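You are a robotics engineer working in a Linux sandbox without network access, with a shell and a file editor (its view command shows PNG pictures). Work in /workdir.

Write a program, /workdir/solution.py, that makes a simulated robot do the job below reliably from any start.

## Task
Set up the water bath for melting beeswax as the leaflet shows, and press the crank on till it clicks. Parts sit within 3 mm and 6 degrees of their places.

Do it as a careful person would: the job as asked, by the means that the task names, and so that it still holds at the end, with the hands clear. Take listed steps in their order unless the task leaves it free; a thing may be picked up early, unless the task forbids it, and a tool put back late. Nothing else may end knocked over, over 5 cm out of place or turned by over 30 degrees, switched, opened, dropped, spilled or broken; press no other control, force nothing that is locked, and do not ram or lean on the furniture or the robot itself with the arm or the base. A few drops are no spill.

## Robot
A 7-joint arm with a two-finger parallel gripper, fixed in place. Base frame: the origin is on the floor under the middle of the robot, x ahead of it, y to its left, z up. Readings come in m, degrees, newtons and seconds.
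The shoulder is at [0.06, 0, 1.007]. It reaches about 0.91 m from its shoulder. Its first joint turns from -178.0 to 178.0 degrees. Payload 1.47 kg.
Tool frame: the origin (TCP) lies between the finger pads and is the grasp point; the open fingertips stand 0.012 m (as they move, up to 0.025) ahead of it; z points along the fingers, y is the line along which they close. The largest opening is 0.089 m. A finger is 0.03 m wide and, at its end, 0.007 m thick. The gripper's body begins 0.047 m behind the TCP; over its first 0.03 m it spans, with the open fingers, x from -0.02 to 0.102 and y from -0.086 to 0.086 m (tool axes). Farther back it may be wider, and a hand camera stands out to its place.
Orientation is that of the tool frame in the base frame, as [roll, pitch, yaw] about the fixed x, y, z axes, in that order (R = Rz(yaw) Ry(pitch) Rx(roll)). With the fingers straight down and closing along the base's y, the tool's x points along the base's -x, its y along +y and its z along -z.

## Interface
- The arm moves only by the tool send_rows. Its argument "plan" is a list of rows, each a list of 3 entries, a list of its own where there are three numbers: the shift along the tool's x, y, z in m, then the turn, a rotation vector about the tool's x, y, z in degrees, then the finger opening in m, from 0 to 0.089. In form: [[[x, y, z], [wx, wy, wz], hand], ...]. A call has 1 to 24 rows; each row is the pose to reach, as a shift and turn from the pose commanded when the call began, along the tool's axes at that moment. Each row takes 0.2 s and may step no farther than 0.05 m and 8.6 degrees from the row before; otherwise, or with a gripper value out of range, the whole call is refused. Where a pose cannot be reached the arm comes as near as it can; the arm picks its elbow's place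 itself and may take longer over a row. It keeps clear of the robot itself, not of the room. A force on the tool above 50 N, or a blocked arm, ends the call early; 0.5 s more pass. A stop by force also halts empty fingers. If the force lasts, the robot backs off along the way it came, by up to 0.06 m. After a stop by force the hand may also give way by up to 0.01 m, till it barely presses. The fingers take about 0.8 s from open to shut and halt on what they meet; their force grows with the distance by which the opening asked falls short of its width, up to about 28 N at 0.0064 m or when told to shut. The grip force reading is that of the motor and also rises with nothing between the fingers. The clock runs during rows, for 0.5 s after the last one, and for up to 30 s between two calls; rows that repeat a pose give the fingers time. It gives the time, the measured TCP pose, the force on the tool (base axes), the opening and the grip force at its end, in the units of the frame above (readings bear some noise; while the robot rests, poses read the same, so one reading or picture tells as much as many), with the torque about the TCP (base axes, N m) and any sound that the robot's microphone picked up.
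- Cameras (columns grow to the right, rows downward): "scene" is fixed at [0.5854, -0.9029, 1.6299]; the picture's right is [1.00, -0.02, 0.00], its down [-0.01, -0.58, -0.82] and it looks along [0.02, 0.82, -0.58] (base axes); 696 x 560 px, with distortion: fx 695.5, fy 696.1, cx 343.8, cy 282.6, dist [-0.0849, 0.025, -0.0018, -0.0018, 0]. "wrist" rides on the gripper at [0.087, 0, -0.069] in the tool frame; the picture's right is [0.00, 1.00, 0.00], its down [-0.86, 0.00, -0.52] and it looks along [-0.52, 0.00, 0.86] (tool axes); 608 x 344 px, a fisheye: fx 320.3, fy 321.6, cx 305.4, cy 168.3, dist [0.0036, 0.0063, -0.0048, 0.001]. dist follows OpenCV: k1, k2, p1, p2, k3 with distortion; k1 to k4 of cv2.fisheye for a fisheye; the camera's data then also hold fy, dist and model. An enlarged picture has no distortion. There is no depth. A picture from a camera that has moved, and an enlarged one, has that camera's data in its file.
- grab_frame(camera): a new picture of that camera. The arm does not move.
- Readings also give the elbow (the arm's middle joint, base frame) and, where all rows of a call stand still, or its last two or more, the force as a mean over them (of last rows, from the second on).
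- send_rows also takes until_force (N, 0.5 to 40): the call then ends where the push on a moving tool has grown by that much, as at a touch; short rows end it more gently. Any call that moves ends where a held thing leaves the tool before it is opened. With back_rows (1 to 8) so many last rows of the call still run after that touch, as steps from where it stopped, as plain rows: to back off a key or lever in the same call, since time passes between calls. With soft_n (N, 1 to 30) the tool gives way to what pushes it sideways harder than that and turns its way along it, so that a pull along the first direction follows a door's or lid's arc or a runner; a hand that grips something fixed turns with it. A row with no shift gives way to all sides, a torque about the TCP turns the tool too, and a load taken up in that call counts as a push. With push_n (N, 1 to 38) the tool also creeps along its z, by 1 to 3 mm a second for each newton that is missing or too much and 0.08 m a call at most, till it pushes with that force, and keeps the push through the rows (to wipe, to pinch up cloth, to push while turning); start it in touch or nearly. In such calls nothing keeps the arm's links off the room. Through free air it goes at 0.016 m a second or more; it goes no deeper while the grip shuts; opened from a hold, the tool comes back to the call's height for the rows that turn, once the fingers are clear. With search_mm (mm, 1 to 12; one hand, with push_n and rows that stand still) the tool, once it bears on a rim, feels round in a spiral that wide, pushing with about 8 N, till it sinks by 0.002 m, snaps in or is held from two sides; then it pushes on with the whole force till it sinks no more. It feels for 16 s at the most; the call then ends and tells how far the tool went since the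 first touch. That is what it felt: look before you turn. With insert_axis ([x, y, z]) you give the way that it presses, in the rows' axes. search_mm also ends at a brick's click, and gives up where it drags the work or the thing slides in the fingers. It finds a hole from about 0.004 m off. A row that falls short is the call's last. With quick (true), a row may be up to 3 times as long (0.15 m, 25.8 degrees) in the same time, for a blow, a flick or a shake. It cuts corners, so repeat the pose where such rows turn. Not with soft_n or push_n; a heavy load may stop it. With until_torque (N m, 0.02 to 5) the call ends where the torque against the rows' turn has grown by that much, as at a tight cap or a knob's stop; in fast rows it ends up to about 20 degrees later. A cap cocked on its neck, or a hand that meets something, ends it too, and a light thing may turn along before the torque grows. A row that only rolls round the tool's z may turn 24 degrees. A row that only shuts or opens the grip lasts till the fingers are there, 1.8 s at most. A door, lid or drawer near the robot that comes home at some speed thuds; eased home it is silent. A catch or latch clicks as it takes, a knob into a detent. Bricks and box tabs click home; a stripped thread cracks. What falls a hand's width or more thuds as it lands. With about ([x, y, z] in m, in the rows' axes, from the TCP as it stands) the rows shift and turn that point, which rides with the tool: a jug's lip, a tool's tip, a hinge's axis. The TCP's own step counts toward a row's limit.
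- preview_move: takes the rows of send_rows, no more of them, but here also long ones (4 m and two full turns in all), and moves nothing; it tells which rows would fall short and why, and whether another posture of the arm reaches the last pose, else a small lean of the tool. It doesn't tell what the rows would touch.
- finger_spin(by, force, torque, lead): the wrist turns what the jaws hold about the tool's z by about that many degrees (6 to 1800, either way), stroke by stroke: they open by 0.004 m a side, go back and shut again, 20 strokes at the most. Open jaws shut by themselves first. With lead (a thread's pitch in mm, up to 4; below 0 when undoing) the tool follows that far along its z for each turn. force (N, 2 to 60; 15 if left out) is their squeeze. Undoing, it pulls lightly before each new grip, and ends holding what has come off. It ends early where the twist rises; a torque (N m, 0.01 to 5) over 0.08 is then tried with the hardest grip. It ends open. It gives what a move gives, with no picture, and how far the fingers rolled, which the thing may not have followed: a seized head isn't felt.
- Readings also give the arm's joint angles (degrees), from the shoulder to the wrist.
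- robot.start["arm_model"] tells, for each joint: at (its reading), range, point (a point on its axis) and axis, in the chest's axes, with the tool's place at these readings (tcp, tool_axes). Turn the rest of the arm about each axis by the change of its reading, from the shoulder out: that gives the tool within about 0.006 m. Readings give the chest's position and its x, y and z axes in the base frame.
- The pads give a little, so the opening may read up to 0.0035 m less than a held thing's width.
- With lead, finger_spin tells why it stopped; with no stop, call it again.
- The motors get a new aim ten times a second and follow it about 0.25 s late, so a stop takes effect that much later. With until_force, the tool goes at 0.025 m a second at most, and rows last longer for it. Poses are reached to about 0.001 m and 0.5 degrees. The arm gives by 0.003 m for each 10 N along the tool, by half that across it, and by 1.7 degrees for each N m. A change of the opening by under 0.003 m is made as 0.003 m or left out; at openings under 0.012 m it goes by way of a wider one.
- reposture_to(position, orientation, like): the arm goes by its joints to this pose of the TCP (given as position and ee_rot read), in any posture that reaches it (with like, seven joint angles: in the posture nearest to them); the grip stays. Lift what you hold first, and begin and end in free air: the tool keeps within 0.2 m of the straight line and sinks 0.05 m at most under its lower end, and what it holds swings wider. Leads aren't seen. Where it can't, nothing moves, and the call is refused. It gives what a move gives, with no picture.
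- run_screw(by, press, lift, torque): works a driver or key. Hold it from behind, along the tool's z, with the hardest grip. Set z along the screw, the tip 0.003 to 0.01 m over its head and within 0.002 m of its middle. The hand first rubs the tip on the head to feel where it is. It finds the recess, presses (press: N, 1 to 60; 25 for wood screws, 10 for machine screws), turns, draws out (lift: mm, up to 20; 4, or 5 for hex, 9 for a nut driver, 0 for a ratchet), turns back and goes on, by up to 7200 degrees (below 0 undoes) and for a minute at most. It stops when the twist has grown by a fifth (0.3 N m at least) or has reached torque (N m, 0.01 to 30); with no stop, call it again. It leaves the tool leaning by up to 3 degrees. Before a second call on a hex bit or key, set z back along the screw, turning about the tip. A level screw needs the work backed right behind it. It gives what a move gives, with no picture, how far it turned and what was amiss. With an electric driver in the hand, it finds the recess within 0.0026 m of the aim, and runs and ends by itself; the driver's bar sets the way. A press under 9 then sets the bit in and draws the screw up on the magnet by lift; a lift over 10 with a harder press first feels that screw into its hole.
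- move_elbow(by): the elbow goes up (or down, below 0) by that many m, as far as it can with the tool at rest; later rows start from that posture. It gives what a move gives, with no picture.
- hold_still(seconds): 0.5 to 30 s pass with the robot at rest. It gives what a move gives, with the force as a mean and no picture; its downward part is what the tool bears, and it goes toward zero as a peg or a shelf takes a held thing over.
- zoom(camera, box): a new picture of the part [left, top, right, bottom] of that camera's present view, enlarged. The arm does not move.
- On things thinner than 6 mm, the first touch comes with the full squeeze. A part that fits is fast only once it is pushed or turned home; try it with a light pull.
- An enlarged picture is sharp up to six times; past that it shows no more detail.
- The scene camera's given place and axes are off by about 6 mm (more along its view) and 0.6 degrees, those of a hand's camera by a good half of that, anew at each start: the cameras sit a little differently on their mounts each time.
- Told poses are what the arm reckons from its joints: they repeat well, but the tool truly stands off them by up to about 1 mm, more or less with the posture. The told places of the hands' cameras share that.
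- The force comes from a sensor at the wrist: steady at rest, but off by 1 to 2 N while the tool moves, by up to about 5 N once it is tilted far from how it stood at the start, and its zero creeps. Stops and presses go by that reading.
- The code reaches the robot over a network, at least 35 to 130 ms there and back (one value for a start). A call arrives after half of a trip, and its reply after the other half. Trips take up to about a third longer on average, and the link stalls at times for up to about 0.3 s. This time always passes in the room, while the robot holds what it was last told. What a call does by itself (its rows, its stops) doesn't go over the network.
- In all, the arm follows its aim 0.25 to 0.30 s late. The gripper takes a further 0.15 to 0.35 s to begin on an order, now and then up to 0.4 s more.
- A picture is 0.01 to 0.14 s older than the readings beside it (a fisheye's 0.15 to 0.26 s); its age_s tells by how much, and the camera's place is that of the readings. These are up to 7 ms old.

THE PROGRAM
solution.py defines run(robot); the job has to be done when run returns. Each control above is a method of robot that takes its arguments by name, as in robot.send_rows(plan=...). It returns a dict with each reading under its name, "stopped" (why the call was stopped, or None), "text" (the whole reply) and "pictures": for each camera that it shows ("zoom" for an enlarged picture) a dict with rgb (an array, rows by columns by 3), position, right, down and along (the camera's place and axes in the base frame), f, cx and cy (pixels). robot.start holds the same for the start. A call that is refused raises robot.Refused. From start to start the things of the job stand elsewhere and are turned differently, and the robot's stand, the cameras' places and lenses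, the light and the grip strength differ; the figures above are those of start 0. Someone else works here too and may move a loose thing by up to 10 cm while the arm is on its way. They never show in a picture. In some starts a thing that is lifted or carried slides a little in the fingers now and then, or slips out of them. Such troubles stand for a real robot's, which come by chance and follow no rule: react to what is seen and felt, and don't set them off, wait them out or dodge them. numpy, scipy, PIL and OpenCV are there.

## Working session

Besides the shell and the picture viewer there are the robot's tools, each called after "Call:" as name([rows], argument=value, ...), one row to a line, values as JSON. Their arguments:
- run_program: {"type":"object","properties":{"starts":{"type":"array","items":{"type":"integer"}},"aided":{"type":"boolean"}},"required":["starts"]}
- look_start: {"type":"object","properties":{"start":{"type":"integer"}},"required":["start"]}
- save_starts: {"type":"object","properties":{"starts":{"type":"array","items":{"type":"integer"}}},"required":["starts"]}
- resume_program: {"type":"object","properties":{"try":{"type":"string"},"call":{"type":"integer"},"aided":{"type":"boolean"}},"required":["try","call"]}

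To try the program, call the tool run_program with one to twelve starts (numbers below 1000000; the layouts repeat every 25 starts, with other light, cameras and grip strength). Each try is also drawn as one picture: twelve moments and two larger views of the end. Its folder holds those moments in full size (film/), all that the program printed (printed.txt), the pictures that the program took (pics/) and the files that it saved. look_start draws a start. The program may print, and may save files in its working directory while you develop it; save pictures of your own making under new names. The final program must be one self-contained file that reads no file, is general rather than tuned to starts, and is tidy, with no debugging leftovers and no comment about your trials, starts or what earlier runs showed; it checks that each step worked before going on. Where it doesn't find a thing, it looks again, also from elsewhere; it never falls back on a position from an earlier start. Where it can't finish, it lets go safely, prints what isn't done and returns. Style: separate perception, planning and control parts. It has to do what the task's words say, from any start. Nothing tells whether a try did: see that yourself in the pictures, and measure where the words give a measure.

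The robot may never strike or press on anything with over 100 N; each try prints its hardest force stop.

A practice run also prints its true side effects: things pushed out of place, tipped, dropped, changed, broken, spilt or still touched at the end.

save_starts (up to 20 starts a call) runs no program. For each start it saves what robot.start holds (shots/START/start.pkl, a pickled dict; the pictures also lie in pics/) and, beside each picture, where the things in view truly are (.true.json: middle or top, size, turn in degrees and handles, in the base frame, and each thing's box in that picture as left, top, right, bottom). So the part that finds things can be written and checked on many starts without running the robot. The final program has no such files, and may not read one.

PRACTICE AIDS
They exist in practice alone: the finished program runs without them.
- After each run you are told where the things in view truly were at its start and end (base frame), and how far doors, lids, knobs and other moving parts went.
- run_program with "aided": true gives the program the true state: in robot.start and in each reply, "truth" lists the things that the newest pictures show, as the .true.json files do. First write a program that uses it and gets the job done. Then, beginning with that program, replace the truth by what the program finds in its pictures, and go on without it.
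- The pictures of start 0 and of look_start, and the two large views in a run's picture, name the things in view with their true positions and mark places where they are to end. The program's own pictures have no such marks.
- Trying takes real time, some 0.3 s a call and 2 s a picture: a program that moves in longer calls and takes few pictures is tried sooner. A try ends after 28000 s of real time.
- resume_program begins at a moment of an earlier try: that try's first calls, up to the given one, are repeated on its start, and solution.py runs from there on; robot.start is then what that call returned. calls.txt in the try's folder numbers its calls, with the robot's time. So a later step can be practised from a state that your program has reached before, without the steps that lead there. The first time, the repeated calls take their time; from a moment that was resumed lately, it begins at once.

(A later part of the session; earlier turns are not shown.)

Call:
run_program(starts=[181,199,194,196,191,188,178,176,187,190])

```text
start 181: the program ran to its end; ended at 615 s after 395 calls; force stops 0; side effects: none; picture: runs/028_start181/film.png
truly, at the start (base frame, m): warmer stand middle [0.721, 0.143, 0.778], turned -50.0 degrees; unlit tea light middle [0.536, 0.171, 0.758], turned 81.0 degrees; oblong water pan middle [0.584, 0.351, 0.778], turned 44.0 degrees; red pan cover middle [0.911, 0.036, 0.766], turned 145.0 degrees; melting beaker middle [0.491, 0.406, 0.793], turned 22.0 degrees; stirring paddle middle [0.704, 0.321, 0.806], turned 137.0 degrees; beaker lid middle [0.607, 0.046, 0.758], turned 18.0 degrees; dial thermometer middle [0.833, -0.102, 0.768], turned 10.0 degrees; stirring crank middle [0.698, 0.013, 0.765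], turned -46.0 degrees; beige prep board middle [0.689, 0.175, 0.745], turned -46.0 degrees
truly, at the end (base frame, m): warmer stand middle [0.721, 0.143, 0.778], turned -50.0 degrees; oblong water pan middle [0.722, 0.143, 0.824], turned -50.0 degrees; red pan cover middle [0.721, 0.144, 0.861], turned 130.0 degrees; melting beaker middle [0.721, 0.144, 0.847], turned -20.0 degrees; stirring paddle middle [0.722, 0.143, 0.865], turned 39.0 degrees; beaker lid middle [0.721, 0.144, 0.891], turned 60.0 degrees; dial thermometer middle [0.685, 0.188, 0.856], turned 13.0 degrees; stirring crank middle [0.71, 0.157, 0.924], turned 129.0 degrees; beige prep board middle [0.689, 0.175, 0.745], turned -46.0 degrees; thermometer holder middle [0.792, -0.086, 0.778], turned -46.0 degrees

start 199: the program ran to its end; ended at 705 s after 473 calls; force stops 0; side effects: none; picture: runs/028_start199/film.png
truly, at the start (base frame, m): warmer stand middle [0.58, -0.391, 0.778], turned 16.0 degrees; unlit tea light middle [0.401, -0.316, 0.758], turned -124.0 degrees; oblong water pan middle [0.584, -0.183, 0.778], turned 151.0 degrees; red pan cover middle [0.576, -0.603, 0.766], turned 0.0 degrees; melting beaker middle [0.435, -0.12, 0.793], turned -103.0 degrees; stirring paddle middle [0.406, -0.255, 0.806], turned -90.0 degrees; beaker lid middle [0.364, -0.409, 0.758], turned -67.0 degrees; dial thermometer middle [0.358, -0.741, 0.773], turned -29.0 degrees; stirring crank middle [0.387, -0.568, 0.76], turned 11.0 degrees; beige prep board middle [0.511, -0.41, 0.745], turned -90.0 degrees; thermometer holder middle [0.406, -0.67, 0.778], turned -90.0 degrees
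truly, at the end (base frame, m): warmer stand middle [0.58, -0.391, 0.778], turned 16.0 degrees; oblong water pan middle [0.58, -0.392, 0.824], turned -164.0 degrees; red pan cover middle [0.58, -0.392, 0.861], turned -164.0 degrees; melting beaker middle [0.581, -0.392, 0.847], turned -112.0 degrees; stirring paddle middle [0.581, -0.391, 0.865], turned 16.0 degrees; beaker lid middle [0.581, -0.391, 0.891], turned -37.0 degrees; dial thermometer middle [0.526, -0.407, 0.856], turned 19.0 degrees; stirring crank middle [0.564, -0.396, 0.924], turned -164.0 degrees; beige prep board middle [0.511, -0.41, 0.745], turned -90.0 degrees; water bath leaflet middle [0.801, -0.41, 0.873], turned -90.0 degrees; thermometer holder middle [0.406, -0.67, 0.778], turned -90.0 degrees

start 194: the program ran to its end; ended at 568 s after 364 calls; force stops 0; side effects: none; picture: runs/028_start194/film.png
truly, at the start (base frame, m): warmer stand middle [0.689, -0.323, 0.778], turned 112.0 degrees; unlit tea light middle [0.506, -0.29, 0.758], turned -90.0 degrees; oblong water pan middle [0.656, -0.16, 0.778], turned 0.0 degrees; red pan cover middle [0.613, -0.645, 0.766], turned -91.0 degrees; melting beaker middle [0.642, -0.058, 0.793], turned -177.0 degrees; stirring paddle middle [0.493, -0.19, 0.806], turned 145.0 degrees; beaker lid middle [0.446, -0.497, 0.757], turned -88.0 degrees; dial thermometer middle [0.484, -0.603, 0.768], turned 144.0 degrees; stirring crank middle [0.588, -0.453, 0.76], turned -164.0 degrees; beige prep board middle [0.611, -0.36, 0.745], turned -90.0 degrees
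truly, at the end (base frame, m): warmer stand middle [0.689, -0.323, 0.778], turned 112.0 degrees; oblong water pan middle [0.69, -0.323, 0.824], turned -69.0 degrees; red pan cover middle [0.69, -0.322, 0.861], turned 111.0 degrees; melting beaker middle [0.689, -0.323, 0.847], turned 164.0 degrees; stirring paddle middle [0.689, -0.323, 0.865], turned -159.0 degrees; beaker lid middle [0.689, -0.322, 0.891], turned 84.0 degrees; dial thermometer middle [0.67, -0.269, 0.856], turned -1.0 degrees; stirring crank middle [0.682, -0.306, 0.924], turned 111.0 degrees; beige prep board middle [0.611, -0.36, 0.745], turned -90.0 degrees; water bath leaflet middle [0.901, -0.36, 0.873], turned -90.0 degrees; thermometer holder middle [0.506, -0.62, 0.778], turned -90.0 degrees

start 196: the program ran to its end; ended at 598 s after 403 calls; force stops 0; side effects: none; picture: runs/028_start196/film.png
truly, at the start (base frame, m): warmer stand middle [0.62, 0.083, 0.778], turned -80.0 degrees; unlit tea light middle [0.534, 0.241, 0.758], turned 18.0 degrees; oblong water pan middle [0.65, 0.288, 0.778], turned 88.0 degrees; red pan cover middle [0.691, -0.19, 0.766], turned -13.0 degrees; melting beaker middle [0.495, 0.47, 0.767], turned -7.0 degrees; stirring paddle middle [0.503, 0.311, 0.806], turned -52.0 degrees; beaker lid middle [0.452, 0.025, 0.758], turned -72.0 degrees; dial thermometer middle [0.547, -0.141, 0.768], turned 112.0 degrees; stirring crank middle [0.731, 0.093, 0.76], turned -125.0 degrees; beige prep board middle [0.61, 0.073, 0.745], turned -90.0 degrees
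truly, at the end (base frame, m): warmer stand middle [0.62, 0.083, 0.778], turned -80.0 degrees; oblong water pan middle [0.621, 0.083, 0.824], turned -80.0 degrees; red pan cover middle [0.621, 0.084, 0.861], turned 100.0 degrees; melting beaker middle [0.621, 0.082, 0.847], turned -109.0 degrees; stirring paddle middle [0.62, 0.083, 0.865], turned -170.0 degrees; beaker lid middle [0.621, 0.084, 0.891], turned -19.0 degrees; dial thermometer middle [0.612, 0.139, 0.856], turned 6.0 degrees; stirring crank middle [0.617, 0.101, 0.924], turned 100.0 degrees; beige prep board middle [0.61, 0.073, 0.745], turned -90.0 degrees; thermometer holder middle [0.505, -0.187, 0.778], turned -90.0 degrees; water bath leaflet middle [0.901, 0.09, 0.873], turned -90.0 degrees

start 191: the program ran to its end; ended at 765 s after 456 calls; force stops 0; side effects: none; picture: runs/028_start191/film.png
truly, at the start (base frame, m): warmer stand middle [0.688, 0.177, 0.778], turned -46.0 degrees; unlit tea light middle [0.527, 0.12, 0.758], turned -46.0 degrees; oblong water pan middle [0.542, 0.338, 0.778], turned -123.0 degrees; red pan cover middle [0.847, 0.011, 0.766], turned -145.0 degrees; melting beaker middle [0.355, 0.255, 0.793], turned 69.0 degrees; stirring paddle middle [0.484, 0.209, 0.806], turned 29.0 degrees; beaker lid middle [0.568, 0.012, 0.758], turned -20.0 degrees; dial thermometer middle [0.83, -0.092, 0.788], turned -117.0 degrees; stirring crank middle [0.681, 0.042, 0.76], turned 154.0 degrees
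truly, at the end (base frame, m): warmer stand middle [0.688, 0.177, 0.778], turned -46.0 degrees; oblong water pan middle [0.688, 0.177, 0.824], turned 134.0 degrees; red pan cover middle [0.688, 0.178, 0.861], turned 134.0 degrees; melting beaker middle [0.688, 0.178, 0.847], turned 32.0 degrees; stirring paddle middle [0.689, 0.178, 0.865], turned 134.0 degrees; beaker lid middle [0.689, 0.177, 0.891], turned -8.0 degrees; dial thermometer middle [0.649, 0.219, 0.856], turned 0.0 degrees; stirring crank middle [0.676, 0.191, 0.924], turned 134.0 degrees; beige prep board middle [0.652, 0.142, 0.745], turned -46.0 degrees; thermometer holder middle [0.756, -0.118, 0.778], turned -46.0 degrees; water bath leaflet middle [0.856, 0.347, 0.873], turned -45.0 degrees

start 188: the program ran to its end; ended at 540 s after 351 calls; force stops 0; side effects: none; picture: runs/028_start188/film.png
truly, at the start (base frame, m): warmer stand middle [0.631, 0.247, 0.778], turned -109.0 degrees; unlit tea light middle [0.492, 0.153, 0.758], turned -45.0 degrees; oblong water pan middle [0.522, 0.382, 0.778], turned 37.0 degrees; red pan cover middle [0.849, 0.017, 0.766], turned 30.0 degrees; melting beaker middle [0.324, 0.322, 0.793], turned 52.0 degrees; stirring paddle middle [0.445, 0.202, 0.806], turned 116.0 degrees; beaker lid middle [0.552, 0.093, 0.758], turned -45.0 degrees; dial thermometer middle [0.7, -0.017, 0.768], turned -108.0 degrees; stirring crank middle [0.69, 0.112, 0.76], turned -157.0 degrees; beige prep board middle [0.616, 0.177, 0.745], turned -45.0 degrees
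truly, at the end (base frame, m): warmer stand middle [0.631, 0.247, 0.778], turned -109.0 degrees; oblong water pan middle [0.631, 0.248, 0.824], turned 71.0 degrees; red pan cover middle [0.631, 0.248, 0.861], turned 71.0 degrees; melting beaker middle [0.631, 0.247, 0.847], turned 31.0 degrees; stirring paddle middle [0.631, 0.248, 0.865], turned 72.0 degrees; beaker lid middle [0.631, 0.247, 0.891], turned -41.0 degrees; dial thermometer middle [0.65, 0.302, 0.856], turned 52.0 degrees; stirring crank middle [0.636, 0.265, 0.924], turned 71.0 degrees; beige prep board middle [0.616, 0.177, 0.745], turned -45.0 degrees; water bath leaflet middle [0.821, 0.382, 0.873], turned -45.0 degrees; thermometer holder middle [0.726, -0.081, 0.778], turned -45.0 degrees

start 178: the program ran to its end; ended at 577 s after 389 calls; force stops 0; side effects: none; picture: runs/028_start178/film.png
truly, at the start (base frame, m): warmer stand middle [0.663, 0.062, 0.778], turned -139.0 degrees; unlit tea light middle [0.482, 0.128, 0.758], turned -27.0 degrees; oblong water pan middle [0.553, 0.266, 0.778], turned 40.0 degrees; red pan cover middle [0.848, -0.011, 0.766], turned -43.0 degrees; melting beaker middle [0.327, 0.282, 0.793], turned -38.0 degrees; stirring paddle middle [0.43, 0.174, 0.806], turned -56.0 degrees; beaker lid middle [0.523, -0.037, 0.756], turned -37.0 degrees; dial thermometer middle [0.681, -0.157, 0.768], turned -124.0 degrees; stirring crank middle [0.588, -0.092, 0.754], turned 94.0 degrees; beige prep board middle [0.616, 0.107, 0.745], turned -45.0 degrees; thermometer holder middle [0.725, -0.151, 0.778], turned -45.0 degrees
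truly, at the end (base frame, m): warmer stand middle [0.663, 0.062, 0.778], turned -139.0 degrees; oblong water pan middle [0.663, 0.062, 0.824], turned 41.0 degrees; red pan cover middle [0.662, 0.061, 0.861], turned -139.0 degrees; melting beaker middle [0.663, 0.061, 0.847], turned -69.0 degrees; stirring paddle middle [0.662, 0.061, 0.865], turned 40.0 degrees; beaker lid middle [0.662, 0.061, 0.891], turned -86.0 degrees; dial thermometer middle [0.62, 0.024, 0.856], turned 124.0 degrees; stirring crank middle [0.648, 0.049, 0.924], turned -139.0 degrees; beige prep board middle [0.616, 0.107, 0.745], turned -45.0 degrees; thermometer holder middle [0.726, -0.151, 0.778], turned -45.0 degrees

start 176: the program ran to its end; ended at 464 s after 311 calls; force stops 0; side effects: none; picture: runs/028_start176/film.png
truly, at the start (base frame, m): warmer stand middle [0.722, 0.213, 0.778], turned -45.0 degrees; unlit tea light middle [0.563, 0.153, 0.758], turned -45.0 degrees; oblong water pan middle [0.566, 0.335, 0.778], turned 59.0 degrees; red pan cover middle [0.872, 0.042, 0.766], turned 23.0 degrees; melting beaker middle [0.386, 0.33, 0.793], turned 159.0 degrees; stirring paddle middle [0.485, 0.221, 0.806], turned -63.0 degrees; beaker lid middle [0.623, 0.093, 0.758], turned -45.0 degrees; dial thermometer middle [0.857, -0.128, 0.756], turned -79.0 degrees; stirring crank middle [0.644, -0.012, 0.754], turned 84.0 degrees
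truly, at the end (base frame, m): warmer stand middle [0.722, 0.213, 0.778], turned -45.0 degrees; oblong water pan middle [0.722, 0.213, 0.824], turned -45.0 degrees; red pan cover middle [0.722, 0.213, 0.861], turned -45.0 degrees; melting beaker middle [0.721, 0.213, 0.847], turned 118.0 degrees; stirring paddle middle [0.721, 0.213, 0.865], turned -134.0 degrees; beaker lid middle [0.721, 0.213, 0.891], turned -24.0 degrees; dial thermometer middle [0.762, 0.173, 0.856], turned 7.0 degrees; stirring crank middle [0.734, 0.2, 0.924], turned -45.0 degrees; beige prep board middle [0.687, 0.177, 0.745], turned -45.0 degrees; thermometer holder middle [0.796, -0.081, 0.778], turned -45.0 degrees; water bath leaflet middle [0.892, 0.382, 0.873], turned -45.0 degrees

start 187: the program ran to its end; ended at 607 s after 392 calls; force stops 0; side effects: none; picture: runs/028_start187/film.png
truly, at the start (base frame, m): warmer stand middle [0.672, 0.288, 0.778], turned -140.0 degrees; unlit tea light middle [0.528, 0.188, 0.758], turned -45.0 degrees; oblong water pan middle [0.579, 0.394, 0.778], turned -144.0 degrees; red pan cover middle [0.824, 0.103, 0.766], turned 45.0 degrees; melting beaker middle [0.374, 0.368, 0.793], turned 172.0 degrees; stirring paddle middle [0.495, 0.252, 0.806], turned -157.0 degrees; beaker lid middle [0.692, 0.108, 0.758], turned -34.0 degrees; dial thermometer middle [0.845, 0.002, 0.768], turned 145.0 degrees; stirring crank middle [0.641, 0.012, 0.761], turned -177.0 degrees
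truly, at the end (base frame, m): warmer stand middle [0.672, 0.288, 0.778], turned -140.0 degrees; oblong water pan middle [0.671, 0.288, 0.824], turned -139.0 degrees; red pan cover middle [0.671, 0.287, 0.861], turned -139.0 degrees; melting beaker middle [0.672, 0.288, 0.847], turned 143.0 degrees; stirring paddle middle [0.673, 0.289, 0.865], turned -48.0 degrees; beaker lid middle [0.672, 0.289, 0.891], turned 25.0 degrees; dial thermometer middle [0.628, 0.25, 0.856], turned 162.0 degrees; stirring crank middle [0.659, 0.277, 0.924], turned -139.0 degrees; beige prep board middle [0.651, 0.213, 0.745], turned -45.0 degrees; water bath leaflet middle [0.856, 0.418, 0.873], turned -45.0 degrees; thermometer holder middle [0.761, -0.045, 0.778], turned -45.0 degrees

start 190: the program ran to its end; ended at 576 s after 368 calls; force stops 0; side effects: none; picture: runs/028_start190/film.png
truly, at the start (base frame, m): warmer stand middle [0.693, 0.269, 0.778], turned -117.0 degrees; unlit tea light middle [0.52, 0.188, 0.758], turned -46.0 degrees; oblong water pan middle [0.574, 0.405, 0.778], turned 42.0 degrees; red pan cover middle [0.863, 0.137, 0.766], turned -39.0 degrees; melting beaker middle [0.394, 0.383, 0.793], turned -123.0 degrees; stirring paddle middle [0.453, 0.273, 0.806], turned -120.0 degrees; beaker lid middle [0.556, 0.077, 0.758], turned 33.0 degrees; dial thermometer middle [0.751, -0.012, 0.768], turned 82.0 degrees; stirring crank middle [0.69, 0.079, 0.76], turned -128.0 degrees
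truly, at the end (base frame, m): warmer stand middle [0.693, 0.269, 0.778], turned -117.0 degrees; oblong water pan middle [0.693, 0.27, 0.824], turned 63.0 degrees; red pan cover middle [0.692, 0.27, 0.861], turned -117.0 degrees; melting beaker middle [0.693, 0.269, 0.847], turned -148.0 degrees; stirring paddle middle [0.693, 0.27, 0.865], turned 61.0 degrees; beaker lid middle [0.693, 0.269, 0.891], turned 46.0 degrees; dial thermometer middle [0.667, 0.219, 0.856], turned -167.0 degrees; stirring crank middle [0.685, 0.254, 0.924], turned -119.0 degrees; beige prep board middle [0.644, 0.21, 0.745], turned -46.0 degrees; water bath leaflet middle [0.856, 0.418, 0.873], turned -45.0 degrees; thermometer holder middle [0.749, -0.05, 0.778], turned -46.0 degrees
```

View /workdir/runs/028_start181/film.png

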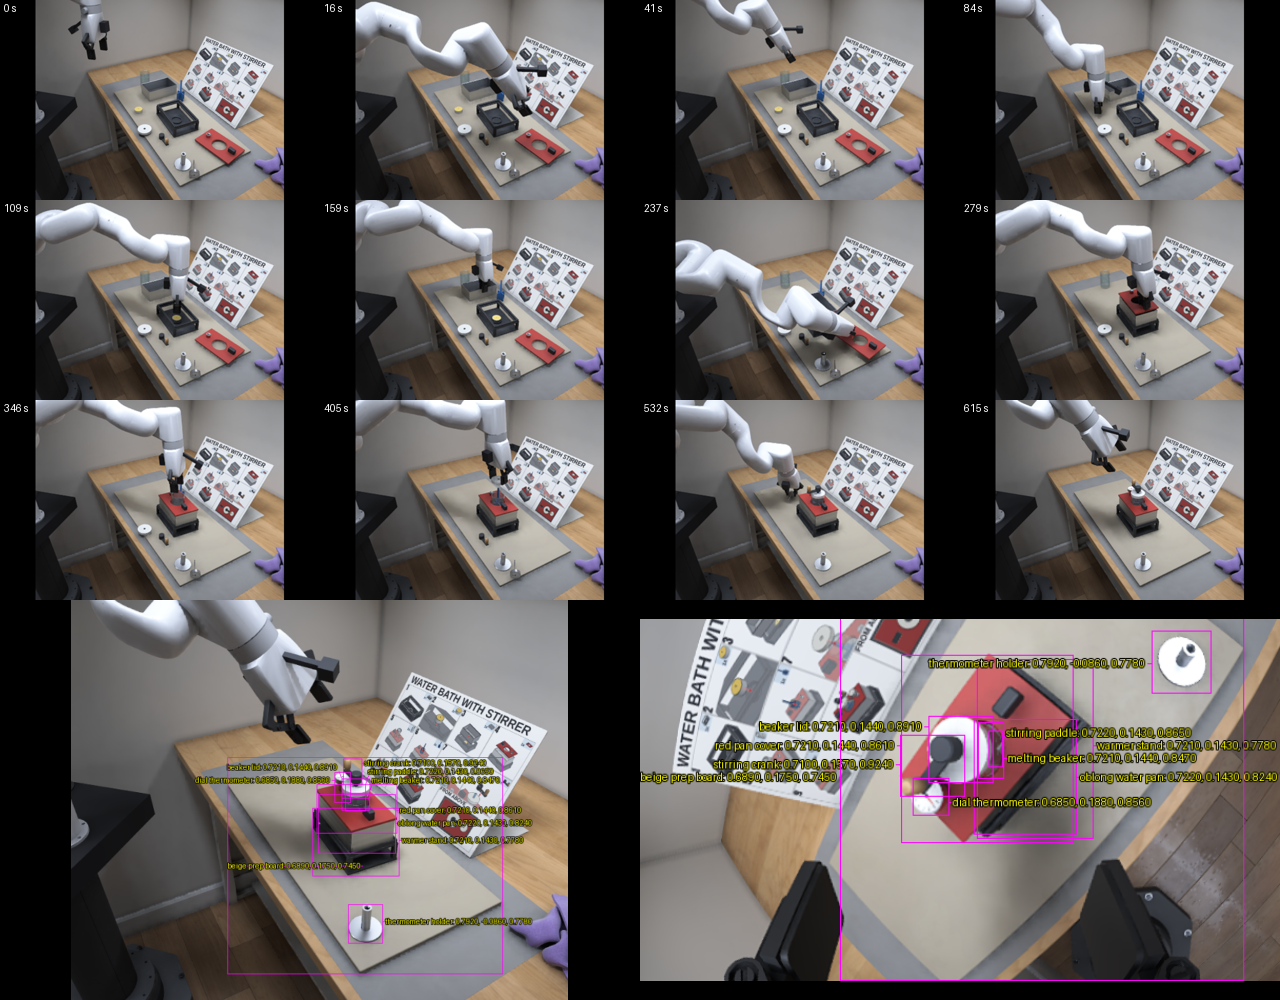

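```bash
cd /workdir && grep -n -B16 -A22 "no free way" runs/028_start191/log.txt | grep -v "lag\|rest" | cut -c1-190; echo ------; grep -n -B10 -A26 "Trouble the arm stopped" runs/028_start199/log.txt | grep -v "lag\|rest" | cut -c1-190; grep -h "^inspect" runs/028*/log.txt | cut -c1-230
```

```text
458-  #361 send t579 n5  [687.5, 203.1, 927.9] F [1.1, 2.0, 3.0] w 58.5 q [41, 33, -8, 96, -76, 61, -56] 
460-  #362 send t580 n2  [687.8, 203.0, 926.9] F [0.5, 2.1, 0.4] w 65.9 q [40, 34, -8, 96, -76, 61, -56] 
462-  #363 send t583 n8  [653.1, 233.3, 946.5] F [0.7, 2.1, 0.6] w 65.9 q [44, 30, -6, 98, -74, 66, -57] 
465-[77] track crank True d[-1.7, 0.0, 0.5] r[-0.3, 0.2, -0.0] agree [0.81, 0.83]  0.2s
466-== install crank done at call 366; misfit [2.3, 0.4] true paddle [] off axis [-1.4, 0.6]
467-== press_crank crank done at call 366; misfit [2.3, 0.4] true paddle [] off axis [-1.4, 0.6]
468-== swing_crank_aside crank done at call 366; misfit [2.3, 0.4] true paddle [] off axis [-1.4, 0.6]
469-[81] plan thermometer direct=False lean 45/45 w4 cost 5.6 grip [-14.5, 0.0, 17.0] 56.5s
470-  #370 send t618 n11  [511.9, 179.1, 1096.8] F [0.5, 2.1, 0.8] w 15.9 q [49, -5, -1, 122, -69, 79, -66] 
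472-  #371 repo t620 n0  [479.6, -22.2, 1100.3] F [-0.5, 1.0, 0.0] w 15.9 q [-1, -11, -1, 106, 0, 84, 0] 
473:!! Trouble there is no free way for the hand
475-[82] track thermometer True d[0.1, 0.7, 0.2] r[-0.5, 0.1, -0.0] agree [0.77]  0.1s
476-[83] plan thermometer direct=False lean 30/60 w4 cost 6.2 grip [-13.1, 0.0, 18.8] 64.4s
477-  #377 send t657 n21  [799.0, -47.9, 841.6] F [0.4, 1.7, 0.1] w 15.9 q [0, 51, 4, 67, -37, 49, -102] 
480-[84] track thermometer True d[-0.4, -0.9, 0.1] r[0.5, -0.0, 0.0] agree [0.81, 0.69]  0.2s
481-  #381 send t660 n2  [803.5, -55.7, 828.4] F [0.3, 1.9, 0.0] w 15.9 q [-1, 53, 4, 66, -38, 47, -101] 
483-  #382 send t662 n7 {'until_force': 3.5} [810.0, -64.8, 808.5] F [0.4, 1.9, 0.1] w 15.9 q [-1, 57, 3, 64, -38, 46, -102] 
485-  #383 send t664 n7 {'until_force': 3.5} [813.5, -69.2, 797.8] F [0.3, 2.0, 0.1] w 15.9 q [-2, 58, 3, 62, -38, 46, -102] 
487-  #384 send t665 n2  [814.2, -69.5, 797.5] F [0.5, 1.9, 0.3] w 4.1 q [-2, 59, 3, 62, -38, 45, -103] 
489-  #385 send t667 n5  [813.6, -69.0, 822.9] F [0.5, 2.2, -0.1] w 4.1 q [-2, 56, 4, 62, -37, 47, -104] 
492-[85] track thermometer(held) True d[-0.2, 1.2, -0.5] r[0.0, -0.4, -0.0] agree [0.84, 0.68]  0.3s
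493-  #389 send t673 n20  [470.0, 259.5, 806.1] F [-1.6, -1.2, 0.1] w 4.1 q [-24, 41, 38, 112, 36, 61, -134] 
495-  #390 move t674 n0 {'by': 0.3} [470.6, 260.0, 806.6] F [-2.0, -1.5, 0.0] w 4.1 q [-11, 36, 24, 111, 46, 67, -140] out of reach, approached as far as the arm can: row 1
------
150-  #138 send t246 n7 {'until_force': 3.5} [559.7, -222.7, 802.3] F [-0.2, 0.3, -0.2] w 14.9 q [-36, 23, 12, 117, -10, 31, 12] 
152-  #139 send t247 n2  [560.7, -223.2, 802.7] F [0.3, -0.3, 0.2] w 2.8 q [-36, 24, 12, 117, -10, 31, 12] 
154-  #140 send t249 n5  [559.6, -223.1, 827.2] F [0.5, 0.3, -2.8] w 2.8 q [-36, 21, 12, 117, -9, 35, 11] 
157-[22] track pan(held) True d[0.2, 0.7, 1.5] r[-1.2, 0.1, -0.1] agree [0.8, 0.71]  0.5s
158-  #144 send t253 n10  [591.4, -435.0, 892.6] F [-0.4, 0.2, -0.4] w 0.0 q [-52, 47, 19, 62, -7, 68, -53] stopped in row 10: the held thing left the tool; the commanded pose is now the mea
159:!! Trouble the arm stopped on its way (stopped in row 10: the held thing left the tool; the commanded pose is now the measured one)
161-  #146 send t256 n2  [573.8, -419.9, 915.6] F [-0.3, 0.1, -0.1] w 0.0 q [-54, 40, 20, 70, -6, 67, -53] 
163-  #147 send t259 n8  [543.0, -293.2, 1049.3] F [0.3, 0.0, -0.3] w 88.7 q [-47, -3, 19, 119, -24, 35, -6] 
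166-  #151 send t263 n11  [503.0, -374.5, 1055.3] F [-0.1, -0.1, -0.9] w 88.7 q [-54, 5, 11, 102, 8, 54, 12] 
168-  #152 send t264 n5  [492.0, -397.8, 1057.2] F [0.1, 0.0, -0.7] w 88.7 q [-56, 3, 9, 106, 19, 47, 17] 
171-[23] find(seek) pan 4 ([591.6, -285.6, 803.2], 47.1) 11.2s
172-[24] plan pan direct=True lean 48/8 w3 cost 1.1 grip [1.4, 46.5, 51.9] 0.1s
173-  #159 send t282 n17  [582.2, -199.3, 818.5] F [-0.2, 0.2, -0.6] w 15.2 q [-17, 29, 13, 111, -69, 58, 34] 
176-[25] track pan True d[0.0, 0.6, -0.5] r[0.1, 0.1, -0.0] agree [0.75, 0.86]  0.4s
177-  #163 send t285 n1  [582.1, -210.3, 808.6] F [0.2, -0.1, -0.3] w 15.2 q [-18, 31, 12, 111, -70, 57, 34] 
179-  #164 send t287 n7 {'until_force': 3.5} [583.0, -228.1, 793.8] F [0.1, 0.7, -0.3] w 15.2 q [-19, 33, 11, 110, -72, 55, 35] 
181-  #165 send t289 n7 {'until_force': 3.5} [582.8, -235.9, 785.2] F [0.0, 0.1, -0.1] w 15.2 q [-19, 34, 10, 109, -73, 54, 36] 
183-  #166 send t290 n2  [582.8, -236.2, 785.4] F [0.2, 0.2, -0.4] w 2.8 q [-19, 34, 10, 109, -73, 54, 36] 
185-  #167 send t292 n6  [582.9, -236.0, 820.7] F [-0.2, 0.3, -2.8] w 2.8 q [-21, 30, 12, 110, -71, 56, 32] 
inspect [] {'tealight': [1.6, 0.2], 'pan': [1.6, 0.4], 'cover': [0.5, 0.4], 'beaker': [0.7, 0.2], 'paddle': [1.2, 0.5], 'lid': [0.6, 0.3], 'crank': [1.6, 0.6], 'thermometer': [0.6, 0.0]}
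inspect [] {'tealight': [2.2, 0.6], 'pan': [0.7, 0.3], 'cover': [0.4, 0.3], 'beaker': [1.3, 0.1], 'paddle': [0.7, 0.2], 'lid': [0.8, 0.4], 'crank': [1.4, 0.3], 'thermometer': [0.8, 0.6]}
inspect [] {'tealight': [3.3, 1.0], 'pan': [2.0, 0.4], 'cover': [0.2, 0.3], 'beaker': [2.1, 0.3], 'paddle': [1.2, 0.5], 'lid': [1.7, 0.5], 'crank': [1.3, 1.0], 'thermometer': [0.4, 0.6]}
inspect [] {'tealight': [3.1, 0.5], 'pan': [2.9, 0.5], 'cover': [1.1, 0.3], 'beaker': [0.8, 0.1], 'paddle': [0.5, 1.8], 'lid': [2.1, 0.3], 'crank': [2.0, 2.0], 'thermometer': [0.5, 0.2]}
inspect [] {'tealight': [1.9, 0.3], 'pan': [2.2, 0.4], 'cover': [1.4, 0.2], 'beaker': [0.9, 0.2], 'paddle': [1.3, 1.8], 'lid': [0.9, 0.0], 'crank': [1.8, 1.9], 'thermometer': [0.9, 1.5]}
inspect [] {'tealight': [1.9, 2.8], 'pan': [1.6, 0.2], 'cover': [0.5, 0.1], 'beaker': [1.0, 0.2], 'paddle': [1.3, 0.4], 'lid': [0.8, 0.3], 'crank': [1.9, 1.4], 'thermometer': [0.2, 0.7]}
inspect [] {'tealight': [1.8, 0.9], 'pan': [1.6, 0.6], 'cover': [1.0, 0.3], 'beaker': [1.3, 0.4], 'paddle': [1.7, 0.3], 'lid': [1.1, 0.4], 'crank': [1.3, 0.2], 'thermometer': [1.1, 0.9]}
inspect [] {'tealight': [2.8, 2.4], 'pan': [1.3, 0.4], 'cover': [0.5, 0.1], 'beaker': [1.2, 0.2], 'paddle': [2.6, 0.8], 'lid': [1.3, 0.6], 'crank': [3.5, 0.4], 'thermometer': [1.0, 0.9]}
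inspect [] {'tealight': [3.6, 1.1], 'pan': [1.7, 0.6], 'cover': [0.9, 0.4], 'beaker': [0.9, 0.5], 'paddle': [0.6, 0.4], 'lid': [0.4, 0.6], 'crank': [0.5, 0.5], 'thermometer': [0.8, 0.7]}
inspect [] {'tealight': [2.8, 0.9], 'pan': [2.3, 0.2], 'cover': [0.1, 0.4], 'beaker': [1.4, 0.0], 'paddle': [1.3, 0.3], 'lid': [2.2, 0.3], 'crank': [1.9, 0.5], 'thermometer': [1.4, 0.5]}
```

```bash
cd /workdir && sed -n 40,170p src/a_geometry.py; cat src/b_shape.py; cat build.sh
```

```text
def about(axis, degrees):
    return rotation(np.radians(degrees) * np.asarray(axis, float))


def frame(turn=np.eye(3), origin=(0.0, 0.0, 0.0)):
    pose = np.eye(4)
    pose[:3, :3], pose[:3, 3] = turn, origin
    return pose


def frames(turns, origins):
    """A stack of poses; either argument may be one for all."""
    poses = np.tile(np.eye(4), np.broadcast_shapes(np.shape(turns)[:-2], np.shape(origins)[:-1]) + (1, 1))
    poses[:, :3, :3], poses[:, :3, 3] = turns, origins
    return poses


def inverse(pose):
    return frame(pose[:3, :3].T, -pose[:3, :3].T @ pose[:3, 3])


def spun(pose, degrees):
    """The pose turned about its own z; several angles give a stack."""
    degrees = np.asarray(degrees, float)
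    return pose @ (frames(about(Z, degrees[:, None]), np.zeros(3)) if degrees.ndim else frame(about(Z, degrees)))


def backed(tool, distance):
    """The tool drawn back along its fingers."""
    return tool @ frame(origin=-distance * Z)


def tilt(pose):
    """Degrees between a pose's z and the vertical."""
    return np.degrees(np.arccos(np.clip(pose[..., 2, 2], -1, 1)))


def carry(pose, points):
    """Points of a frame in its parent's axes; a stack of poses gives a stack of point sets."""
    moved = np.asarray(points) @ np.swapaxes(pose[..., :3, :3], -1, -2)
    return moved + (pose[:3, 3] if pose.ndim == 2 else pose[:, None, :3, 3])


def shifted(pose, shift):
    """The pose (or stack of poses) moved along the base's axes."""
    moved = pose.copy()
    moved[..., :3, 3] += shift
    return moved


def twisted(pose, twist):
    """The pose shifted by twist[:3] and turned by twist[3:], both in its own axes."""
    return pose @ frame(rotation(twist[3:]), twist[:3])


def angle_between(a, b):
    return float(np.degrees(np.arccos(np.clip(unit(a) @ unit(b), -1, 1))))


def turn_onto(a, b):
    """The shortest rotation that takes direction a to direction b."""
    return about(unit(np.cross(a, b)), angle_between(a, b))


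def levelled(pose):
    """The pose stood upright, facing the same way."""
    return frame(about(Z, heading(pose[:3, 0])), pose[:3, 3])


def unspun(pose, like):
    """The pose turned about its own z to come as near as it can to another."""
    return frame(turn_onto(like[:3, 2], pose[:3, 2]) @ like[:3, :3], pose[:3, 3])


def pose_gap(a, b):
    """Distance and angle (degrees) between two poses."""
    return (float(np.linalg.norm(a[:3, 3] - b[:3, 3])),
            float(np.degrees(np.linalg.norm(rotation_vector(a[:3, :3].T @ b[:3, :3])))))


def between(a, b, share):
    """The pose that share of the way from a to b."""
    turn = rotation_vector(a[:3, :3].T @ b[:3, :3])
    return frame(a[:3, :3] @ rotation(turn * share), a[:3, 3] + (b[:3, 3] - a[:3, 3]) * share)


def straight_path(a, b, step=0.02, degrees=6.0):
    """Evenly spaced poses from a (left out) to b."""
    distance, angle = pose_gap(a, b)
    count = int(max(1, np.ceil(distance / step), np.ceil(angle / degrees)))
    return np.array([between(a, b, share) for share in np.arange(1, count + 1) / count])


def step_lengths(path, step, degrees):
    """The path's steps, counted in the given distance or angle, whichever makes more."""
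    turns = rotation_vector(np.swapaxes(path[:-1, :3, :3], 1, 2) @ path[1:, :3, :3])
    return np.maximum(np.linalg.norm(np.diff(path[:, :3, 3], axis=0), axis=1) / step,
                      np.degrees(np.linalg.norm(turns, axis=1)) / degrees)


def paced(path, step, degrees):
    """Poses along the path (its start left out) that are no farther apart than given, with a gentle start and end."""
    progress = np.r_[0, np.cumsum(step_lengths(path, step, degrees) + 1e-6)]
    count = int(np.ceil(progress[-1])) + (2 if progress[-1] > 2 else 0)
    pace = np.minimum(3, np.minimum(np.arange(count), np.arange(count)[::-1]) + 1)
    marks = np.minimum(np.cumsum(pace) / pace.sum(), 1) * progress[-1]
    turns = Slerp(progress, Rotation.from_matrix(path[:, :3, :3]))(marks).as_matrix()
    return frames(turns, np.transpose([np.interp(marks, progress, axis) for axis in path[:, :3, 3].T]))


def ramp(value, low, high):
    return np.clip((value - low) / (high - low), 0, 1)


def wrap(degrees, period=360.0):
    return (degrees + period / 2) % period - period / 2


def heading(direction):
    return float(np.degrees(np.arctan2(direction[1], direction[0])))


# ======================================================================
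# Shapes
# ======================================================================

class Solid:
    """A convex block given by its bounding planes, with an optional convex bore."""

    def __init__(self, planes, corners, bore=None):
        self.planes, self.corners, self.bore = planes, corners, bore
        self.centre = (corners.min(0) + corners.max(0)) / 2
        self.radius = np.linalg.norm(corners - self.centre, axis=1).max()

    def distance(self, points):
        """Signed distance of points; never more than the true one."""
        distance = (points @ self.planes[:, :3].T - self.planes[:, 3]).max(-1)
        if self.bore is not None:
            distance = np.maximum(distance, -self.bore.distance(points))
        return distance

    def skin(self, spacing):
        low, high = self.corners.min(0), self.corners.max(0)
        axes = [np.linspace(a, b, int(np.ceil((b - a) / spacing)) + 1) for a, b in zip(low, high)]
        points = np.stack(np.meshgrid(*axes), -1).reshape(-1, 3)
        points = points[np.abs(self.distance(points)) < 0.55 * spacing]
        heights = points @ self.planes[:, :3].T - self.planes[:, 3]
        points = points - np.maximum(heights.max(1), 0)[:, None] * self.planes[heights.argmax(1), :3]
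        return points[self.distance(points) < 0.0005]

    def span(self, points, eye, shrink):
        """Where the lines from points (0) to the eye (1) enter and leave the block."""
        room = self.planes[:, 3] - shrink - points @ self.planes[:, :3].T
        rate = (eye - points) @ self.planes[:, :3].T
        cross = room / np.where(np.abs(rate) < 1e-12, 1e-12, rate)
        return (np.where(rate <= -1e-12, cross, 0.0).max(1).clip(0, None),
                np.where(rate > -1e-12, cross, 1.0).min(1).clip(None, 1))

    def hides(self, points, eye, shrink):
        enter, leave = self.span(points, eye, shrink)
        hidden = enter < leave
        if self.bore is not None:
            bore_enter, bore_leave = self.bore.span(points, eye, -shrink)
            hidden &= ~((bore_enter <= enter) & (bore_leave >= leave))
        return hidden


def block(x, y, z, bore=None):
    """A box between the given limits (mm)."""
    low, high = np.sort(np.array([x, y, z], float), axis=1).T * MM
    planes = np.vstack([np.c_[np.eye(3), high], np.c_[-np.eye(3), -low]])
    return Solid(planes, np.array(list(itertools.product(*zip(low, high)))), bore)


def hull(corners):
    """The convex block spanned by the corners (mm)."""
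    corners = np.array(corners, float) * MM
    return Solid(np.unique(ConvexHull(corners).equations.round(7), axis=0) * [1, 1, 1, -1], corners)


def turned(profile, x=0.0, bore=None):
    """A convex body of revolution about an upright axis at x; profile: (radius, z) upwards, mm."""
    profile, centre = np.array(profile, float) * MM, X * x * MM
    sides = 32 if profile[:, 0].max() > 0.015 else 16
    angles = np.arange(sides) * 2 * np.pi / sides
    outward = np.c_[np.cos(angles), np.sin(angles), np.zeros(sides)]
    planes = [[0, 0, -1, -profile[0, 1]], [0, 0, 1, profile[-1, 1]]]
    for (r0, z0), (r1, z1) in zip(profile, profile[1:]):
        normals = unit(outward * (z1 - z0) - Z * (r1 - r0))
        touch = centre + outward * r0 * np.cos(np.pi / sides) + Z * z0
        planes.extend(np.c_[normals, (normals * touch).sum(1)])
    return Solid(np.array(planes), np.vstack([centre + outward * r + Z * z for r, z in profile]), bore)


def bore(radius, x=0.0):
    return turned([(radius, -500), (radius, 500)], x)


def line(a, b, weight=1.0, spacing=2.5):
    """Samples of a straight edge: rows of point, direction and weight."""
    a, b = np.array(a, float), np.array(b, float)
    count = max(2, int(np.linalg.norm(b - a) / spacing))
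    steps = (np.arange(count)[:, None] + 0.5) / count
    return np.c_[(a + (b - a) * steps) * MM, np.tile(unit(b - a), (count, 1)), np.full(count, weight)]


def loop(corners, weight=1.0, spacing=2.5):
    return np.vstack([line(a, b, weight, spacing) for a, b in zip(corners, corners[1:] + corners[:1])])


def rectangle(half_x, half_y, z, weight=1.0, x=0.0, spacing=4.0):
    return loop([(x + i * half_x, j * half_y, z) for i, j in ((1, 1), (-1, 1), (-1, -1), (1, -1))],
                weight, spacing)


def uprights(half_x, half_y, z0, z1, weight=1.0):
    return np.vstack([line((i * half_x, j * half_y, z0), (i * half_x, j * half_y, z1), weight, 4.0)
                      for i in (1, -1) for j in (1, -1)])


def circle(radius, z, weight=1.0, x=0.0):
    count = int(max(16, 2.6 * radius))
    angles = np.arange(count) * 2 * np.pi / count
    cos, sin, zero = np.cos(angles), np.sin(angles), np.zeros(count)
    return np.c_[(x + radius * cos) * MM, radius * sin * MM, zero + z * MM, -sin, cos, zero, zero + weight]


def flank(profile, weight=1.0, x=0.0):
    """Samples of a surface of revolution, whose outline depends on the view: x, radius, z, slope, weight."""
    rows = []
    for (r0, z0), (r1, z1) in zip(profile, profile[1:]):
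        samples = line((r0, 0, z0), (r1, 0, z1), weight, 1.8)
        rows.extend([x * MM, r, z, (r1 - r0) / (z1 - z0), weight] for r, z in samples[:, [0, 2]])
    return np.array(rows)


class Shape:
    """What a thing fills (solids), the edges that it shows and some spots of known colour.

    facing tells, for colours that show on one side only, which way that side looks."""

    def __init__(self, solids, edges=(), flanks=(), spots=None, facing=None, clear=False):
        self.solids, self.facing, self.clear = solids, facing or {}, clear
        self.edges = np.vstack([np.zeros((0, 7)), *edges])
        self.flanks = np.vstack([np.zeros((0, 5)), *flanks])
        self.spots = {colour: np.array(points, float) * MM for colour, points in (spots or {}).items()}
        self.corners = np.vstack([solid.corners for solid in solids])
        self.low, self.high = self.corners.min(0), self.corners.max(0)
        self.centre = (self.low + self.high) / 2
        self.radius = np.linalg.norm(self.corners - self.centre, axis=1).max()

    def contours(self, eye):
        """Edge and outline samples as seen from the eye, hidden ones included."""
        x, radius, z, slope, weight = self.flanks.T
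        sideways = np.maximum(np.hypot(eye[0] - x, eye[1]), 1e-6)
        cosine = (radius + slope * (eye[2] - z)) / sideways
        rows = [self.edges]
        for sign in (1, -1):
            angle = np.arctan2(eye[1], eye[0] - x) + sign * np.arccos(cosine.clip(-1, 1))
            cos, sin = np.cos(angle), np.sin(angle)
            along = unit(np.c_[slope * cos, slope * sin, np.ones(len(x))])
            rows.append(np.c_[x + radius * cos, radius * sin, z, along, weight][np.abs(cosine) < 0.97])
        return np.vstack(rows)

    def facing_contours(self, eye):
        """The samples that the shape doesn't itself hide from the eye."""
        rows = self.contours(eye)
        return rows[~self.hides(rows[:, :3], eye, 0.0002)]

    @functools.lru_cache(maxsize=None)
    def sketch(self, direction):
        """A few dozen contour samples that are visible from a direction."""
        eye = self.centre + unit(direction) * (0.35 + 2 * self.radius)
        rows = self.contours(eye)
        weight = rows[:, 6] * np.linalg.norm(np.cross(rows[:, 3:6], unit(direction)), axis=1)
        weight = np.where(self.hides(rows[:, :3], eye, 0.0002), 1e-9, weight)
        return rows[np.searchsorted(np.cumsum(weight), (np.arange(56) + 0.5) / 56 * weight.sum())]

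    @functools.lru_cache(maxsize=None)
    def skin(self, spacing):
        """Points all over the surface."""
        return np.vstack([solid.skin(spacing) for solid in self.solids])

    def mass_centre(self):
        volumes = [ConvexHull(solid.corners).volume for solid in self.solids]
        return np.average([solid.centre for solid in self.solids], axis=0, weights=volumes)

    def probe(self):
        """Points all over the surface, each with the extra room that it should keep: none."""
        return np.pad(self.skin(max(0.003, self.radius / 14)), ((0, 0), (0, 1)))

    def hides(self, points, eye, shrink):
        hidden = np.zeros(len(points), bool)
        if self.clear or not len(points):
            return hidden
        rays = unit(eye - points)
        for solid in self.solids:
            offset = solid.centre - points
            near = ~hidden & (np.linalg.norm(np.cross(offset, rays), axis=1) < solid.radius + abs(shrink))
            if near.any():
                hidden[near] = solid.hides(points[near], eye, shrink)
        return hidden

    def distance(self, points, reach=0.03):
        """Signed distance of each point, capped at reach."""
        distance = np.full(len(points), reach)
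        for solid in self.solids:
            near = ((points > solid.corners.min(0) - reach) & (points < solid.corners.max(0) + reach)).all(1)
            if near.any():
                distance[near] = np.minimum(distance[near], solid.distance(points[near]))
        return distance


#!/bin/bash
# usage: build.sh [extra files]
cd /workdir
python3 - "$@" <<'P'
import sys,glob
parts=[open(f).read().strip('\n') for f in sorted(glob.glob('src/*.py'))+sys.argv[1:]]
open('solution.py','w').write('\n\n\n'.join(parts)+'\n')
P
python3 -m py_compile solution.py && wc -l solution.py
```

```bash
cd /workdir && ./build.sh && wc -l solution.py && awk 'length>120' solution.py; grep -n "open(\|pickle\|truth\|print(\|import \|TODO\|debug\|trial\|start [0-9]\|layout" solution.py; python3 - <<'EOF'
import ast,re,collections
src=open('/workdir/solution.py').read(); t=ast.parse(src)
words=collections.Counter(re.findall(r'[A-Za-z_]\w*',re.sub(r'""".*?"""','',src,flags=re.S)))
for n in ast.walk(t):
    if isinstance(n,(ast.FunctionDef,ast.ClassDef)) and words[n.name]<2 and not n.name.startswith('__'): print('unused',n.name)
    if isinstance(n,ast.FunctionDef):
        st={x.id for x in ast.walk(n) if isinstance(x,ast.Name) and isinstance(x.ctx,ast.Store)}|{a.arg for a in n.args.args}
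        ld={x.id for x in ast.walk(n) if isinstance(x,ast.Name) and isinstance(x.ctx,ast.Load)}
        if st-ld-{'_','self'}: print(n.name,'unused local',st-ld-{'_','self'})
for n in t.body:
    if isinstance(n,ast.Assign):
        for x in ast.walk(n.targets[0]):
            if isinstance(x,ast.Name) and words[x.id]<2: print('unused const',x.id)
EOF
grep -n "^# =\|^# [A-Z][a-z]*:" solution.py | grep -v "===" ; sed -n '/^def ring_of/,+0p;' solution.py; grep -n -B8 "^def ring_of" solution.py
```

```text
2652 solution.py
2652 solution.py
9:import collections
10:import contextlib
11:import copy
12:import functools
13:import itertools
15:import cv2
16:import numpy as np
17:from scipy.spatial import ConvexHull
18:from scipy.spatial.transform import Rotation, Slerp
2645:                print(f"Not done: the {name} isn't seen at its place.")
2647:            print(f"Stopped, as {trouble}. Not done: {'; '.join(step[0] for step in todo) or 'the last look'}.")
make_room unused local {'name'}
561:# Perception: pictures, and fitting shapes to their edges
885:# Perception: searching pictures for a thing whose pose is unknown
1134:# Perception: what stands where
1482:# Planning: reach, room and routes
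1670:# Planning: how to take a part and how to put it down
1928:# Control: moving the arm and taking pictures
2296:# Control: the job
def ring_of(radius, z, count=8, x=0.0):
348-        distance = np.full(len(points), reach)
349-        for solid in self.solids:
350-            near = ((points > solid.corners.min(0) - reach) & (points < solid.corners.max(0) + reach)).all(1)
351-            if near.any():
352-                distance[near] = np.minimum(distance[near], solid.distance(points[near]))
353-        return distance
354-
355-
356:def ring_of(radius, z, count=8, x=0.0):
```

```bash
cd /workdir && python3 - <<'EOF'
bar='# '+'='*70+'\n'
for f,t in (('src/c_parts.py','Shapes: the things, where they belong, and the hand'),('src/j_observe.py','Control: travelling and looking round')):
    s=open(f).read()
    if not s.startswith('# ='): open(f,'w').write(bar+'# '+t+'\n'+bar+'\n'+s.lstrip('\n'))
EOF
./build.sh && grep -c "_log\|pickle" solution.py; md5sum solution.py; cp solution.py dev/final_029.py; diff <(cat dev/src_028/*.py) <(cat src/*.py)
```

```text
2660 solution.py
0
9063d139dacbcf236031d747855ec111  solution.py
355a356,359
> # ======================================================================
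> # Shapes: the things, where they belong, and the hand
> # ======================================================================
> 
2039a2044,2047
> # ======================================================================
> # Control: travelling and looking round
> # ======================================================================
> 
```

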